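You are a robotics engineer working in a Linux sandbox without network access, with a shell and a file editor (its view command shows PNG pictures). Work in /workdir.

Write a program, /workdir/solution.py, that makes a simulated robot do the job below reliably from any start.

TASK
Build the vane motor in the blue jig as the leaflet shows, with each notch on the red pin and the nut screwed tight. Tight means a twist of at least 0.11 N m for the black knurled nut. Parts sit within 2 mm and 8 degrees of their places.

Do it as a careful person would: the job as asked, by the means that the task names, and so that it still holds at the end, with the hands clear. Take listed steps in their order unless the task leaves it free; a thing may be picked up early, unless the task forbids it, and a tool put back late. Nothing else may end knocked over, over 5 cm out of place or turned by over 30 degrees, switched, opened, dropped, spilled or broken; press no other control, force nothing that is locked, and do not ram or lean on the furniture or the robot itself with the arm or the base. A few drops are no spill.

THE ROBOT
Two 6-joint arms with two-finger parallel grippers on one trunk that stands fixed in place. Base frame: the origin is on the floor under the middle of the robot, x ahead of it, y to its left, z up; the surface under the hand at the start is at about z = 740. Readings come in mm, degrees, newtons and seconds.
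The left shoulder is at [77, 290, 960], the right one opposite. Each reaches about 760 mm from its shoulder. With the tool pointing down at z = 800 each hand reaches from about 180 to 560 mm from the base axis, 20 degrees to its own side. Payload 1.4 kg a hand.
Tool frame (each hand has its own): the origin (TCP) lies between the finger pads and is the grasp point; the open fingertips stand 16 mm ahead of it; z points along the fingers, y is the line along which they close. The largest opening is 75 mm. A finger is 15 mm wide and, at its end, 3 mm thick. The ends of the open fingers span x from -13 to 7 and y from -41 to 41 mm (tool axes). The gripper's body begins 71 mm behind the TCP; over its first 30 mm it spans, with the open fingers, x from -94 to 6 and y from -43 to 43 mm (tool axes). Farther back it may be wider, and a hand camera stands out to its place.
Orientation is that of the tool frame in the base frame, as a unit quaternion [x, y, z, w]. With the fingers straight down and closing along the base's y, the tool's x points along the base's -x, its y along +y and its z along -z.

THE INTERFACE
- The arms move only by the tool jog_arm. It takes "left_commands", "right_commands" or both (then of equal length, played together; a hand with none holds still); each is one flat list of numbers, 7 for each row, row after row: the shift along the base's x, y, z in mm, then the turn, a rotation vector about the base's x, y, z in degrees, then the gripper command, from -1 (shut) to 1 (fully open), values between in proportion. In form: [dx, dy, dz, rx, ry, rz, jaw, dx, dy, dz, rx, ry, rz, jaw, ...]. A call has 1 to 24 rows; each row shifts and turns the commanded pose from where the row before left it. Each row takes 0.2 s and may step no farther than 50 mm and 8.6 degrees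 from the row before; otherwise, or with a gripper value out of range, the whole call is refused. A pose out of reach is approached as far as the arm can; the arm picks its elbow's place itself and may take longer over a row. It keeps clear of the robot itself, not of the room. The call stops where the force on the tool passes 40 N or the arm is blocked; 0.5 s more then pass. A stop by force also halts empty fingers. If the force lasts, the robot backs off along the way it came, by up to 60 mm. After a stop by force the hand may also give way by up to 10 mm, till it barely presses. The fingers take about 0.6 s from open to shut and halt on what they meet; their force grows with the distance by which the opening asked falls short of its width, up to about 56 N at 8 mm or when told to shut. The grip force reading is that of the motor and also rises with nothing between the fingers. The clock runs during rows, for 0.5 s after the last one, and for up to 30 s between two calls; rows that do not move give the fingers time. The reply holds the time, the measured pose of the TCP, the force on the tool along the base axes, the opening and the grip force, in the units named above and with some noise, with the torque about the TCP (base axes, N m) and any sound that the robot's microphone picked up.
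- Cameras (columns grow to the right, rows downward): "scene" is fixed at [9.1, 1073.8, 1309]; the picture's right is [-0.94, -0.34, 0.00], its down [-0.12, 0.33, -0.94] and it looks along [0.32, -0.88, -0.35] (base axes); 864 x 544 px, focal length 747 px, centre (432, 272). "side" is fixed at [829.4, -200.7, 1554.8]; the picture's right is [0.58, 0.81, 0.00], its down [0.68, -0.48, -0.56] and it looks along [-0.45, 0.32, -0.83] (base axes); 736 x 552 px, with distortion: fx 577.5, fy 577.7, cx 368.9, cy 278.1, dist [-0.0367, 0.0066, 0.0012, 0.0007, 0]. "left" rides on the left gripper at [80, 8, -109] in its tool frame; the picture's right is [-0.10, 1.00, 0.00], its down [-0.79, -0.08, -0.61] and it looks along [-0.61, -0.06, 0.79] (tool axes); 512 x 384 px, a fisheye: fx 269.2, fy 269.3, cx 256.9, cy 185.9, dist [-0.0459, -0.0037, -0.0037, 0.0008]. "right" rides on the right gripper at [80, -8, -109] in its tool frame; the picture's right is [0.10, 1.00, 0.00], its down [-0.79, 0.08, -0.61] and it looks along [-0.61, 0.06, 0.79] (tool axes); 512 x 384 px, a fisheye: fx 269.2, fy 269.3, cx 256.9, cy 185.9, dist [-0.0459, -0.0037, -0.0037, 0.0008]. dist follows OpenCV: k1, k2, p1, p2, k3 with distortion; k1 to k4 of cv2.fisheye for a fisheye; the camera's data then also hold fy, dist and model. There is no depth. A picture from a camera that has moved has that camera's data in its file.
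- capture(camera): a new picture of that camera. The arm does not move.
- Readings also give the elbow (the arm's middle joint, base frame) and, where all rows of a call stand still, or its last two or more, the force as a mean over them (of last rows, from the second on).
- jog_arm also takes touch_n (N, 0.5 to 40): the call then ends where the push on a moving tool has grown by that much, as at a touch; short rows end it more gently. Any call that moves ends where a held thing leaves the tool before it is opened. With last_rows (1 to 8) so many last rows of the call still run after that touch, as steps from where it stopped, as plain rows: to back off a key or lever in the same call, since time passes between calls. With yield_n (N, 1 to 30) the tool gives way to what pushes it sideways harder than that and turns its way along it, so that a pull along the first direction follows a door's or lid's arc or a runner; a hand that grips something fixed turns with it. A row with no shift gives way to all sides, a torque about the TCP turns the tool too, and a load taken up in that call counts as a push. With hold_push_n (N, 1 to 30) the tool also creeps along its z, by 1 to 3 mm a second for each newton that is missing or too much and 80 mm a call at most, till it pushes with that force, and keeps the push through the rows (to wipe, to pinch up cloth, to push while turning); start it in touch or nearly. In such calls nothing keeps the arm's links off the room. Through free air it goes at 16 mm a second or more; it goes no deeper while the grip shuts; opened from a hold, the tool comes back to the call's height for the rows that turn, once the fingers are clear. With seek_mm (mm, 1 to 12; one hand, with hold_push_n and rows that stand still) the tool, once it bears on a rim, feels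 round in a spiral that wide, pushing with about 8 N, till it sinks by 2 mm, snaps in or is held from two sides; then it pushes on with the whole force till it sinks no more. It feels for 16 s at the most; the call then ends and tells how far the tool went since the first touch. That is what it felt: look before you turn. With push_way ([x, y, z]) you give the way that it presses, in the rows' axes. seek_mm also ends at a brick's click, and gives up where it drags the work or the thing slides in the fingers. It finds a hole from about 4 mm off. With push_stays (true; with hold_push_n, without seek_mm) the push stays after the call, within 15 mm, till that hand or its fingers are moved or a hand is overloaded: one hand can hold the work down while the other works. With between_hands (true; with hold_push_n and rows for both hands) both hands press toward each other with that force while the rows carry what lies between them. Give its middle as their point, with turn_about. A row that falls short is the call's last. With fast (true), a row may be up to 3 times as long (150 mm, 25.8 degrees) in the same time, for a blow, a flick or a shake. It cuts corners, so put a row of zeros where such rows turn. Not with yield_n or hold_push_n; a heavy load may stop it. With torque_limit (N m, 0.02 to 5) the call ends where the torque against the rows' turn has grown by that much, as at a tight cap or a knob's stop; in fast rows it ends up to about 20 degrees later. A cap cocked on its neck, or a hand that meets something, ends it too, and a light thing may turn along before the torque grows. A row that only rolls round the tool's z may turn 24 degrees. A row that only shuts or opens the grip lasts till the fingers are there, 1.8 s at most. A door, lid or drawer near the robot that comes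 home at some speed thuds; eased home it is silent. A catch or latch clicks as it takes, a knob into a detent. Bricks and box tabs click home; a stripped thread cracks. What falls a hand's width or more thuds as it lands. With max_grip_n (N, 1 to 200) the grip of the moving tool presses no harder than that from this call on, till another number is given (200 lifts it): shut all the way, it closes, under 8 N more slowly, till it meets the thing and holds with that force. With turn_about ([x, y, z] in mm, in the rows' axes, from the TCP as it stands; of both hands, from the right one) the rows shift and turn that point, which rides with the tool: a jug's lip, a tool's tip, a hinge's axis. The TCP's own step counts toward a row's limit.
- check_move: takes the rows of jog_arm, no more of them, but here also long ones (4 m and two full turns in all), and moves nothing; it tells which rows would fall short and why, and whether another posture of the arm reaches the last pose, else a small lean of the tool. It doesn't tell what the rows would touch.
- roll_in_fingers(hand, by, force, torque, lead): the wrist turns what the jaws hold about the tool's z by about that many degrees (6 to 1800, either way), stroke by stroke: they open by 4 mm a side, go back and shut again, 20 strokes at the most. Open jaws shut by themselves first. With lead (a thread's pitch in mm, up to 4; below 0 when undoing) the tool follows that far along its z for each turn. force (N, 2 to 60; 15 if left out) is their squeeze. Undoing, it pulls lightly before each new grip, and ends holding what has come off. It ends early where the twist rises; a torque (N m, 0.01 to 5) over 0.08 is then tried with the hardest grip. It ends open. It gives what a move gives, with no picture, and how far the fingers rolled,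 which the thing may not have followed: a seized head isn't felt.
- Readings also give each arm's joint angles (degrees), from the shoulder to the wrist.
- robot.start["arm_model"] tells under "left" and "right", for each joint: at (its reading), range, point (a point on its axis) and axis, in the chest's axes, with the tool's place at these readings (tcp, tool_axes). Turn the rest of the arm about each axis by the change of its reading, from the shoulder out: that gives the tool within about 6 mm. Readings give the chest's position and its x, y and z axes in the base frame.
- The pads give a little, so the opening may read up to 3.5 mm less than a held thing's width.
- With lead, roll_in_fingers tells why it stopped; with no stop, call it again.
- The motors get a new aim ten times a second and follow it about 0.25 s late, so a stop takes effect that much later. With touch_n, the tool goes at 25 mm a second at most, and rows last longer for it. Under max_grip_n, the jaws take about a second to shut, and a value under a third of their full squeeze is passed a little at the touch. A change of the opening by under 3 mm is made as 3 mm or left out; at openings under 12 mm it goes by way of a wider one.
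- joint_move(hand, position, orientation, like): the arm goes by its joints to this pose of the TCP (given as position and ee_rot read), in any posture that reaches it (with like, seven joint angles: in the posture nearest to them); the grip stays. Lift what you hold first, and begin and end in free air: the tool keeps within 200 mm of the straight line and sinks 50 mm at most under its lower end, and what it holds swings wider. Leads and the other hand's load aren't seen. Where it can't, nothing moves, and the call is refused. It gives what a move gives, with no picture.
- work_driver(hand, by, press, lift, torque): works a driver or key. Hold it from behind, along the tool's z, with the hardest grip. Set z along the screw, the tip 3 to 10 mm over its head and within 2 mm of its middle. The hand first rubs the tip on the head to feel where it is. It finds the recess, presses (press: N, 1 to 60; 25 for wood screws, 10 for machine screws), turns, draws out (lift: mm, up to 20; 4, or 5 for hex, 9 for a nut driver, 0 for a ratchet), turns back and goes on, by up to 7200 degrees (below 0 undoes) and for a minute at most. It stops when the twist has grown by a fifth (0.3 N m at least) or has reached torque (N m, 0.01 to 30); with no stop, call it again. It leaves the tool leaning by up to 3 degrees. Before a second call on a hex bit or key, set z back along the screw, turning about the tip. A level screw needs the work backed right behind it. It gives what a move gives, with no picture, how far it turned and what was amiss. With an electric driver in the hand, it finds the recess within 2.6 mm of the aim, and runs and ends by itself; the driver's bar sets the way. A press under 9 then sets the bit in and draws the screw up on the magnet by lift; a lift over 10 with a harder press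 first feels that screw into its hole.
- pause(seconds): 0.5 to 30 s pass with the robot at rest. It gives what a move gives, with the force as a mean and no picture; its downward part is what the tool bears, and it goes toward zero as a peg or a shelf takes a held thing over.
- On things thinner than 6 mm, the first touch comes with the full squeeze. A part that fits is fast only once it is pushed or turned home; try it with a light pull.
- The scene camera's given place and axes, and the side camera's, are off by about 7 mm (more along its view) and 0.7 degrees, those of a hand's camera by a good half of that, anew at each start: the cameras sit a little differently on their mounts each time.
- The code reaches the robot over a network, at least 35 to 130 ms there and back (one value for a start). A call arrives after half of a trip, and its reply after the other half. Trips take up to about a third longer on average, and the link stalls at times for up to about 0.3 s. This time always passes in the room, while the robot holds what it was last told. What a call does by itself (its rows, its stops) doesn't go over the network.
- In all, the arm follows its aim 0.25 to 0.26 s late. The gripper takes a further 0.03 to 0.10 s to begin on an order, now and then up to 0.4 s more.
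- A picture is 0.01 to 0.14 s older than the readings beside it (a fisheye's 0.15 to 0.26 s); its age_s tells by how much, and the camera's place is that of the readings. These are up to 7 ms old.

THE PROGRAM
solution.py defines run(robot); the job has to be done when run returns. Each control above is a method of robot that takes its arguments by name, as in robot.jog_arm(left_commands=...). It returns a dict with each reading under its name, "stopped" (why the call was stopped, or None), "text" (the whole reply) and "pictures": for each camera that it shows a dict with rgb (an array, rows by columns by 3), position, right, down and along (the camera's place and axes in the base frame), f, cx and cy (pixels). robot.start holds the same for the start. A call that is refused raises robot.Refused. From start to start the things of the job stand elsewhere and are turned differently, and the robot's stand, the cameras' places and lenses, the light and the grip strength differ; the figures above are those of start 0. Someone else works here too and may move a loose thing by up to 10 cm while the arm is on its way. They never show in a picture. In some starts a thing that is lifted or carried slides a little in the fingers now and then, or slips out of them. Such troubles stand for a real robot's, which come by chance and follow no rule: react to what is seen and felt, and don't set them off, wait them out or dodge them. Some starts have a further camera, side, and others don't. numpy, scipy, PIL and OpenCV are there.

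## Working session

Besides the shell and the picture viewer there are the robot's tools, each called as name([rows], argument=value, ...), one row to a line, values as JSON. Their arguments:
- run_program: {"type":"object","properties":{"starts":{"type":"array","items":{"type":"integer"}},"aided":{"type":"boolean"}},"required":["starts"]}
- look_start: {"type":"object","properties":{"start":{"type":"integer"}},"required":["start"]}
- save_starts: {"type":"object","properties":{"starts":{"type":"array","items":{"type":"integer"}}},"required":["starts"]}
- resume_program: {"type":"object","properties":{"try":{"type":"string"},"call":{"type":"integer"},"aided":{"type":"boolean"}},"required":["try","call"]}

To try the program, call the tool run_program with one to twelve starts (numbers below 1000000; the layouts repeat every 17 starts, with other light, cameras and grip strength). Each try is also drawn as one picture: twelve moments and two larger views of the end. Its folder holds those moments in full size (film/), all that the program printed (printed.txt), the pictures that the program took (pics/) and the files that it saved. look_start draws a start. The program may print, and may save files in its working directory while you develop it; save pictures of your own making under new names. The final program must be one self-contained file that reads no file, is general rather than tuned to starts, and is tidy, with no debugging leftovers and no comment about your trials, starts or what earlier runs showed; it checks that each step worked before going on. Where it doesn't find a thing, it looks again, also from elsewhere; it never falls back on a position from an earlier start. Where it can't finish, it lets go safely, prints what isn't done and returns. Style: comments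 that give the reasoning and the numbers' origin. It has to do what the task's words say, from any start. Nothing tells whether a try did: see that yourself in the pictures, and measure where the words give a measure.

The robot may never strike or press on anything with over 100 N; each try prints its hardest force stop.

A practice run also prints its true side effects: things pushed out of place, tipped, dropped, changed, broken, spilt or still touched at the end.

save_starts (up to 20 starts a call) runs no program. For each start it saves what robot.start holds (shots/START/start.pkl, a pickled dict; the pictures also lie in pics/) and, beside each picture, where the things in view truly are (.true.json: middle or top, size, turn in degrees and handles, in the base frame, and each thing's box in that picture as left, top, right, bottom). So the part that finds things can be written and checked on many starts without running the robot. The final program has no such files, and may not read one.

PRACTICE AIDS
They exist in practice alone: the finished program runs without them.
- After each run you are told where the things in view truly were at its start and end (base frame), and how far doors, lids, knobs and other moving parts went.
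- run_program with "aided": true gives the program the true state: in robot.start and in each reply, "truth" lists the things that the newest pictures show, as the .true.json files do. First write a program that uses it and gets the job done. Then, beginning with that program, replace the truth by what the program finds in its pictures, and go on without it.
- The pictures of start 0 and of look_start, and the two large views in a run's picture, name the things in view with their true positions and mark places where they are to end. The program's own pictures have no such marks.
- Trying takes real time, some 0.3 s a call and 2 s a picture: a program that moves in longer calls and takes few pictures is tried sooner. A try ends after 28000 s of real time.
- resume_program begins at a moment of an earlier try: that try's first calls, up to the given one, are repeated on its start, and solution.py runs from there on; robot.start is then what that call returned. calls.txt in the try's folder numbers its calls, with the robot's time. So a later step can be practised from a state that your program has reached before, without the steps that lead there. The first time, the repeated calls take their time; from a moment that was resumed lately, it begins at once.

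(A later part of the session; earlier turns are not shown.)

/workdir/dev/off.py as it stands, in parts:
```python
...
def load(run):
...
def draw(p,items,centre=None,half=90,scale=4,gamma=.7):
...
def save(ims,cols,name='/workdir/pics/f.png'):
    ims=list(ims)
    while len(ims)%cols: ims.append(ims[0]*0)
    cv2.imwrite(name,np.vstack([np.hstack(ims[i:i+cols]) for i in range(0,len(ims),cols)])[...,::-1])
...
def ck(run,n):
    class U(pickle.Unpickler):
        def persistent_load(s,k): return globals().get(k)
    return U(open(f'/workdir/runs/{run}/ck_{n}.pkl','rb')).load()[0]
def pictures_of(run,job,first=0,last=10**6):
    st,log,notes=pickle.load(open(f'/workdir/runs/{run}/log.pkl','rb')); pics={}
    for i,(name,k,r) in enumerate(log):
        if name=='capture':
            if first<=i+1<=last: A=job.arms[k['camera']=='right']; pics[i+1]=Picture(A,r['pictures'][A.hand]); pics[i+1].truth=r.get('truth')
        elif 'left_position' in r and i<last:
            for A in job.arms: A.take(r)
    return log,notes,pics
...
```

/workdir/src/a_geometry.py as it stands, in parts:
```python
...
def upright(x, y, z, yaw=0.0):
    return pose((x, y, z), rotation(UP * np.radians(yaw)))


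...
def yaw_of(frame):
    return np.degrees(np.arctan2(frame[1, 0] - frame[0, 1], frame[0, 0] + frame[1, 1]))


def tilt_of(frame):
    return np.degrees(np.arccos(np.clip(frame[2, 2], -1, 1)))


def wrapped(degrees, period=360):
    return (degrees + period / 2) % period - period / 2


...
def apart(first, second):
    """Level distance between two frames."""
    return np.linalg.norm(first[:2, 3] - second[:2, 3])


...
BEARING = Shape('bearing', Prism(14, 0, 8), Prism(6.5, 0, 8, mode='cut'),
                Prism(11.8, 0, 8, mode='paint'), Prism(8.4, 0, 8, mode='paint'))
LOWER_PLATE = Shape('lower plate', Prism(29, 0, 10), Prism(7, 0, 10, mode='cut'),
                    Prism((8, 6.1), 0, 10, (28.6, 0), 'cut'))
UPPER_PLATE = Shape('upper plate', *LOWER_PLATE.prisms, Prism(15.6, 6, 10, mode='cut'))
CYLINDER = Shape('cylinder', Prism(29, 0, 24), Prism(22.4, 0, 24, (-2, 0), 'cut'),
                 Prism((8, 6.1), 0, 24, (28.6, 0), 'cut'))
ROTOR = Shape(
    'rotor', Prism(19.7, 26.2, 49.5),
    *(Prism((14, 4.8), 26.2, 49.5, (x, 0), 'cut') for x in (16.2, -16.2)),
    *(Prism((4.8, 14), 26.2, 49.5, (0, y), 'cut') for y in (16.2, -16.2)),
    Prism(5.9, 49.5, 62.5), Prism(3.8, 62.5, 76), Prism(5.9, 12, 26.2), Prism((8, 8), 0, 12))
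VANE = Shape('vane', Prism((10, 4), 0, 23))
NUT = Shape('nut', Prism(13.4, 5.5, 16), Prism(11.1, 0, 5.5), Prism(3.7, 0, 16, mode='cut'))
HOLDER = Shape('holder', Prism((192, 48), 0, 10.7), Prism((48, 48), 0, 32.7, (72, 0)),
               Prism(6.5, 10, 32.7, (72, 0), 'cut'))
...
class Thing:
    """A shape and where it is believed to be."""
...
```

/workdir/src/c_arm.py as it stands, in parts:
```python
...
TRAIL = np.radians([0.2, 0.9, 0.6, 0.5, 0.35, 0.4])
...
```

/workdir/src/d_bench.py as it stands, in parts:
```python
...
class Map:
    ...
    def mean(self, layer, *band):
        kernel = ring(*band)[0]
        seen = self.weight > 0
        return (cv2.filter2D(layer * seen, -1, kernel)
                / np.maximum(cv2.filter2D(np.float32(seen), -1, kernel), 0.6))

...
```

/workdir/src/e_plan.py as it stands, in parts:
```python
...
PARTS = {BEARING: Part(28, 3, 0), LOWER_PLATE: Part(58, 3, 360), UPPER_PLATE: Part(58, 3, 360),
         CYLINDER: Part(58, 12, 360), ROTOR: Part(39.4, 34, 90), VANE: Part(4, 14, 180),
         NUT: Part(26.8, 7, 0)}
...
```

```bash
cd /workdir && cat >> dev/off.py <<'EOF'
SURVEYS={s:glob.glob(f'/workdir/runs/01[56]_start{102+s}')[0].split('/')[-1] for s in range(17)}
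def things_of(truths):
    T={}
    for tr in truths:
        for t in (tr or []): T[(t['name'],round(t['centre'][0]/6),round(t['centre'][1]/6))]=t
    out=[]
    for (n,*_),t in T.items():
        c=t['centre']
        sh={'ball bearing':BEARING,'black knurled nut':NUT,'bronze end plate':LOWER_PLATE if t.get('tilt',0)>90 else UPPER_PLATE,'dark motor cylinder':CYLINDER,'slotted rotor':ROTOR,'fibre vane':VANE,'nylon parts holder':HOLDER}.get(n)
        if sh and not any(o.shape is sh and np.hypot(*(o.frame[:2,3]-c[:2]))<5 for o in out): out.append(Thing(sh,upright(c[0],c[1],744 if sh is VANE else 740,t['yaw']+(-90 if sh is HOLDER else 180))))
    return out
EOF
cat > dev/t17.py <<'EOF'
exec(open('dev/off.py').read())
import os
for s in range(17):
    run=SURVEYS[s]; st,log,notes=pickle.load(open(f'runs/{run}/log.pkl','rb')); job=ck(run,len(log))
    T=things_of([r.get('truth') for _,_,r in log]); out=[]
    F=[t for t in job.bench.loose if t.shape is not VANE]
    d=[min(((t.frame[:2,3]-u.frame[:2,3]) for u in T if u.shape is t.shape),key=np.linalg.norm) for t in F]; m=np.median(d,0)
    for t,e in zip(F,d):
        u=min((u for u in T if u.shape is t.shape),key=lambda u:apart(u.frame,t.frame)); per=360 if t.shape is HOLDER else PARTS[t.shape].period
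        dy=wrapped(yaw_of(t.frame)-yaw_of(u.frame),per) if per else 0
        if np.linalg.norm(e-m)>6 or abs(dy)>5: out.append('%s %s %d'%(t.shape.name,(e-m).round(),dy))
    tr=open(f'runs/{run}/trace.txt').read()
    print(s,len(F),'shift',m.round(),'jig',job.bench.calibration.jig[:2,3].round(),'views',tr.count('jig view')-tr.count('] None'),'; '.join(out),open(f'runs/{run}/printed.txt').read().split('Trouble')[-1][:50].strip() if len(F)<8 else '')
print()
for s in range(17):
    run=SURVEYS[s]; st,log,notes=pickle.load(open(f'runs/{run}/log.pkl','rb'))
    N=[n for n in notes if n[0]=='follow']; 
    for part in (N[:8],)+((N[9:],) if s<4 else ()):
      o=[]
      for j in range(6):
        lag=[(np.sign(n[1][j]),np.degrees(n[2][j]+n[3][j]+TRAIL[j]*np.sign(n[1][j]))) for n in part if abs(n[1][j])>1.5*TRAIL[j]]
        up=[l for g,l in lag if g>0]; dn=[l for g,l in lag if g<0]
        o.append('%5.1f/%4.1f'%(np.mean(up) if up else np.nan,np.mean(dn) if dn else np.nan))
      print(s,' '.join(o))
EOF
python3 dev/t17.py
```

```text
0 8 shift [-7.  0.] jig [492.  99.] views 8 upper plate [ 0. -2.] -50 
1 8 shift [7. 7.] jig [506. 108.] views 8 upper plate [-1.  2.] -16 
2 8 shift [-3. -2.] jig [496. -51.] views 8  
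3 8 shift [-1.  2.] jig [449.   3.] views 8 upper plate [-2.  4.] 23; cylinder [-1. -1.] 5 
4 8 shift [-18.   8.] jig [330. 108.] views 8 upper plate [-9.  5.] 0; nut [ 6. -2.] 0 
5 8 shift [-8.  6.] jig [390. 106.] views 8  
6 8 shift [-8. 10.] jig [491.  61.] views 8 cylinder [-2. -2.] -6 
7 8 shift [12.  0.] jig [462. 100.] views 8  
8 8 shift [-5. 12.] jig [444. 111.] views 8 lower plate [-5. -4.] -1; upper plate [-6.  3.] 2; bearing [8. 3.] 0; nut [ 5. -5.] 0 
9 8 shift [-6.  5.] jig [343. 106.] views 8  
10 8 shift [6. 1.] jig [506.   1.] views 8  
11 8 shift [ 8. -8.] jig [458.  -9.] views 8  
12 8 shift [ 2. 11.] jig [548. 164.] views 7 lower plate [-8. -0.] -7; upper plate [-7.  0.] 4; bearing [ 5. -3.] 0; cylinder [-4.  7.] 0; rotor [ 7. -2.] 2 
13 8 shift [4. 1.] jig [453. 151.] views 8 upper plate [0. 2.] 105; bearing [-6. -5.] 0 
14 8 shift [ 6. -3.] jig [506. 147.] views 8  
15 8 shift [18. 11.] jig [466. 112.] views 7 upper plate [-5.  4.] 2 
16 8 shift [-22.  10.] jig [376. 161.] views 8 rotor [ 8. -1.] 2 

0   0.0/-0.2   0.7/-0.6   0.4/-0.6   0.4/-0.4   nan/ nan   0.2/-0.5
0   0.2/-0.2   0.8/-0.5   0.8/-0.7   0.9/-0.8   0.9/-0.5   0.4/-0.4
1   0.1/-0.2   0.6/-0.7   0.4/-0.5   0.3/-0.3   0.6/ nan   0.4/-0.4
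1   0.3/-0.3   0.6/-0.7   0.5/-0.8   0.5/-0.3   0.8/-0.6   0.4/-0.4
2   0.3/-0.3   0.7/-0.9   0.4/-0.4   0.2/-0.4   0.6/-0.8   0.4/-0.4
2   0.3/-0.3   0.5/-0.7   0.5/-0.3   0.1/-0.6   0.4/-0.3   0.4/-0.5
3   0.3/-0.2   0.4/-0.6   0.6/-0.0  -0.4/-0.6   0.4/-0.4   0.2/-0.3
3   0.3/-0.3   0.4/-0.8   0.7/-0.3   0.1/-0.6   0.3/-0.5   0.4/-0.4
4   0.3/-0.3   0.8/-0.5   0.6/-1.0   nan/-0.6   0.2/-0.5   0.2/-0.5
5   0.3/-0.3   0.5/-0.6   0.5/-0.4   nan/-0.4   0.6/-1.0   0.8/-0.2
6   0.4/-0.2   0.8/-0.6   0.4/-0.7   0.1/-0.3   0.5/-0.4   0.3/-0.3
7   0.2/-0.2   0.4/-0.5   0.4/-0.9   0.5/-0.2   0.6/-0.7   0.5/-0.4
8   0.3/-0.2   0.8/-0.7   0.5/-0.8   0.7/-0.5   nan/ nan   0.3/-0.3
9   0.2/-0.5   0.6/-0.7   0.5/-0.6   nan/-0.2   0.2/-0.8   0.2/-0.5
10   0.2/-0.1   0.6/-0.4   0.5/-0.8   1.3/-0.5   0.5/-0.5   0.3/-0.2
11   0.2/-0.3   0.9/-0.6   0.6/-1.1   0.5/-0.4   0.8/-0.9   0.3/-0.6
12   0.2/-0.2   0.7/-0.6   0.3/-0.6   0.2/-0.4   0.2/-0.4   0.2/-0.3
13   0.2/-0.2   0.7/-0.2   0.4/-0.7   0.4/-0.5   0.4/-0.5   0.2/-0.3
14   0.2/-0.4   0.6/-0.7   0.5/-0.7   0.6/-0.5   0.1/-0.5   0.4/-0.5
15   0.1/-0.4   1.1/-0.6   0.4/-0.8   0.4/-0.6   0.5/-0.7   0.3/-0.3
16   0.3/-0.3   0.8/-0.5   0.6/-0.7   0.7/-0.6   nan/ nan   0.4/-0.3
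```

```bash
cd /workdir && awk '/== lower plate/,/== rotor/' runs/007_start0/trace.txt | grep -v "settle\|lower \|wiggle" | head -24; cat > dev/t18.py <<'EOF'
exec(open('dev/off.py').read())
job=ck('007_start0',175); 
log,notes,P=pictures_of('007_start0',job,127,175)
ims=[]
for n in [n for n in notes if n[0]=='held' and 127<n[1]<=175][:3]:
    p=P[n[1]]; fr=p.camera@n[3]
    ims.append(draw(p,[(LOWER_PLATE,fr)],fr[:3,3],80,3)); print(n[1],tilt_of(fr),[t for t in p.truth if 'plate' in t['name'] and t['tilt']>90])
save(ims,3)
EOF
python3 dev/t18.py
```

```text
   sight 123 0.89 [ 0.9 -2.3 -0.7  0.   0.   0.6] z 739.3
   sight 193 0.88 [-0.7 -2.2 -0.5  0.   0.  -0.5] z 738.9
   sight 197 0.91 [-0.3 -0.7  0.2  0.   0.   0.2] z 739.1
   gripped 57.3 55.7 [-0.  -0.   0.5 -0.2 -0.2  0.3]
   held 160 0.56 [-0.4  0.  -1.1  0.1 -5.8  0. ] total [-0.5  0.  -0.6 -0.1 -6.1  0.3]
   held 159 0.53 [-0.1  0.1 -0.3 -0.1 -0.7  0.1] total [-0.5  0.2 -0.9 -0.2 -6.8  0.4]
   held 159 0.51 [-0.  0.  0.  0. -0. -0.] total [-0.6  0.2 -0.9 -0.2 -6.8  0.4]
   jig 463 0.95 [-1.4 -3.6 -0.   0.1 -0.1 -0.2] tilt 0.14
  align 51 [-0.5  7.2 46.6  0.9  0.5  0.1]
   held 156 0.47 [-0.  -0.   0.1  0.  -0.4 -0.1] total [-0.6  0.1 -0.8 -0.1 -7.2  0.3]
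   jig 456 0.95 [-0.2  1.2 -0.1  0.2 -0.1  0.1] tilt 0.37
  align 51 [ 1.  -1.  51.7  0.3  0.2 -0.3]
   held 157 0.52 [ 0.1 -0.  -0.1 -0.1 -0.  -0. ] total [-0.5  0.1 -0.9 -0.3 -7.2  0.2]
   jig 466 0.91 [ 1.2  1.2  0.8  0.  -0.1  0.3] tilt 0.41
  align 45 [-1.  -0.6 42.8  0.2  0.4 -0.3]
   held 157 0.52 [-0.   0.1 -0.   0.   0.1  0.1] total [-0.5  0.2 -1.  -0.2 -7.1  0.3]
   jig 454 0.91 [-0.5 -0.5 -0.3  0.  -0.1 -0.2] tilt 0.46
  align 45 [ 0.4  0.5 44.4 -0.2  0.4  0. ]
   held 157 0.52 [-0.   0.1 -0.   0.1 -0.1  0.1] total [-0.5  0.3 -1.  -0.1 -7.2  0.4]
   jig 459 0.92 [ 0.2 -0.3 -0.   0.  -0.1 -0. ] tilt 0.52
  align 45 [-0.3  0.2 44.1 -0.2  0.4 -0.4]
   held 153 0.59 [ 0.2 -0.1 -0.4 -0.  -0.4 -0.1] total [-0.3  0.2 -1.3 -0.2 -7.6  0.4]
   held 154 0.84 [-2.2 -0.2  0.4 -0.1  1.5 -0.3] total [-2.5 -0.  -1.  -0.3 -6.1  0.1]
   jig 488 0.82 [-0.8  1.8 -1.2  0.1  0.4 -0. ] tilt 0.5
136 5.889398308172035 [{'name': 'bronze end plate', 'centre': [451.0, 224.0, 745.0], 'size': [58.0, 58.0, 10.0], 'yaw': -91.0, 'tilt': 180, 'foot_top_z': [740.0, 750.0]}]
138 6.559520035355147 [{'name': 'bronze end plate', 'centre': [449.0, 225.0, 761.0], 'size': [58.0, 58.0, 10.0], 'yaw': -91.0, 'tilt': 180, 'foot_top_z': [755.0, 766.0]}]
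140 1.0797996418837144 [{'name': 'bronze end plate', 'centre': [501.0, 109.0, 814.0], 'size': [58.0, 58.0, 10.0], 'yaw': -89.0, 'tilt': 175, 'foot_top_z': [806.0, 823.0]}]
```

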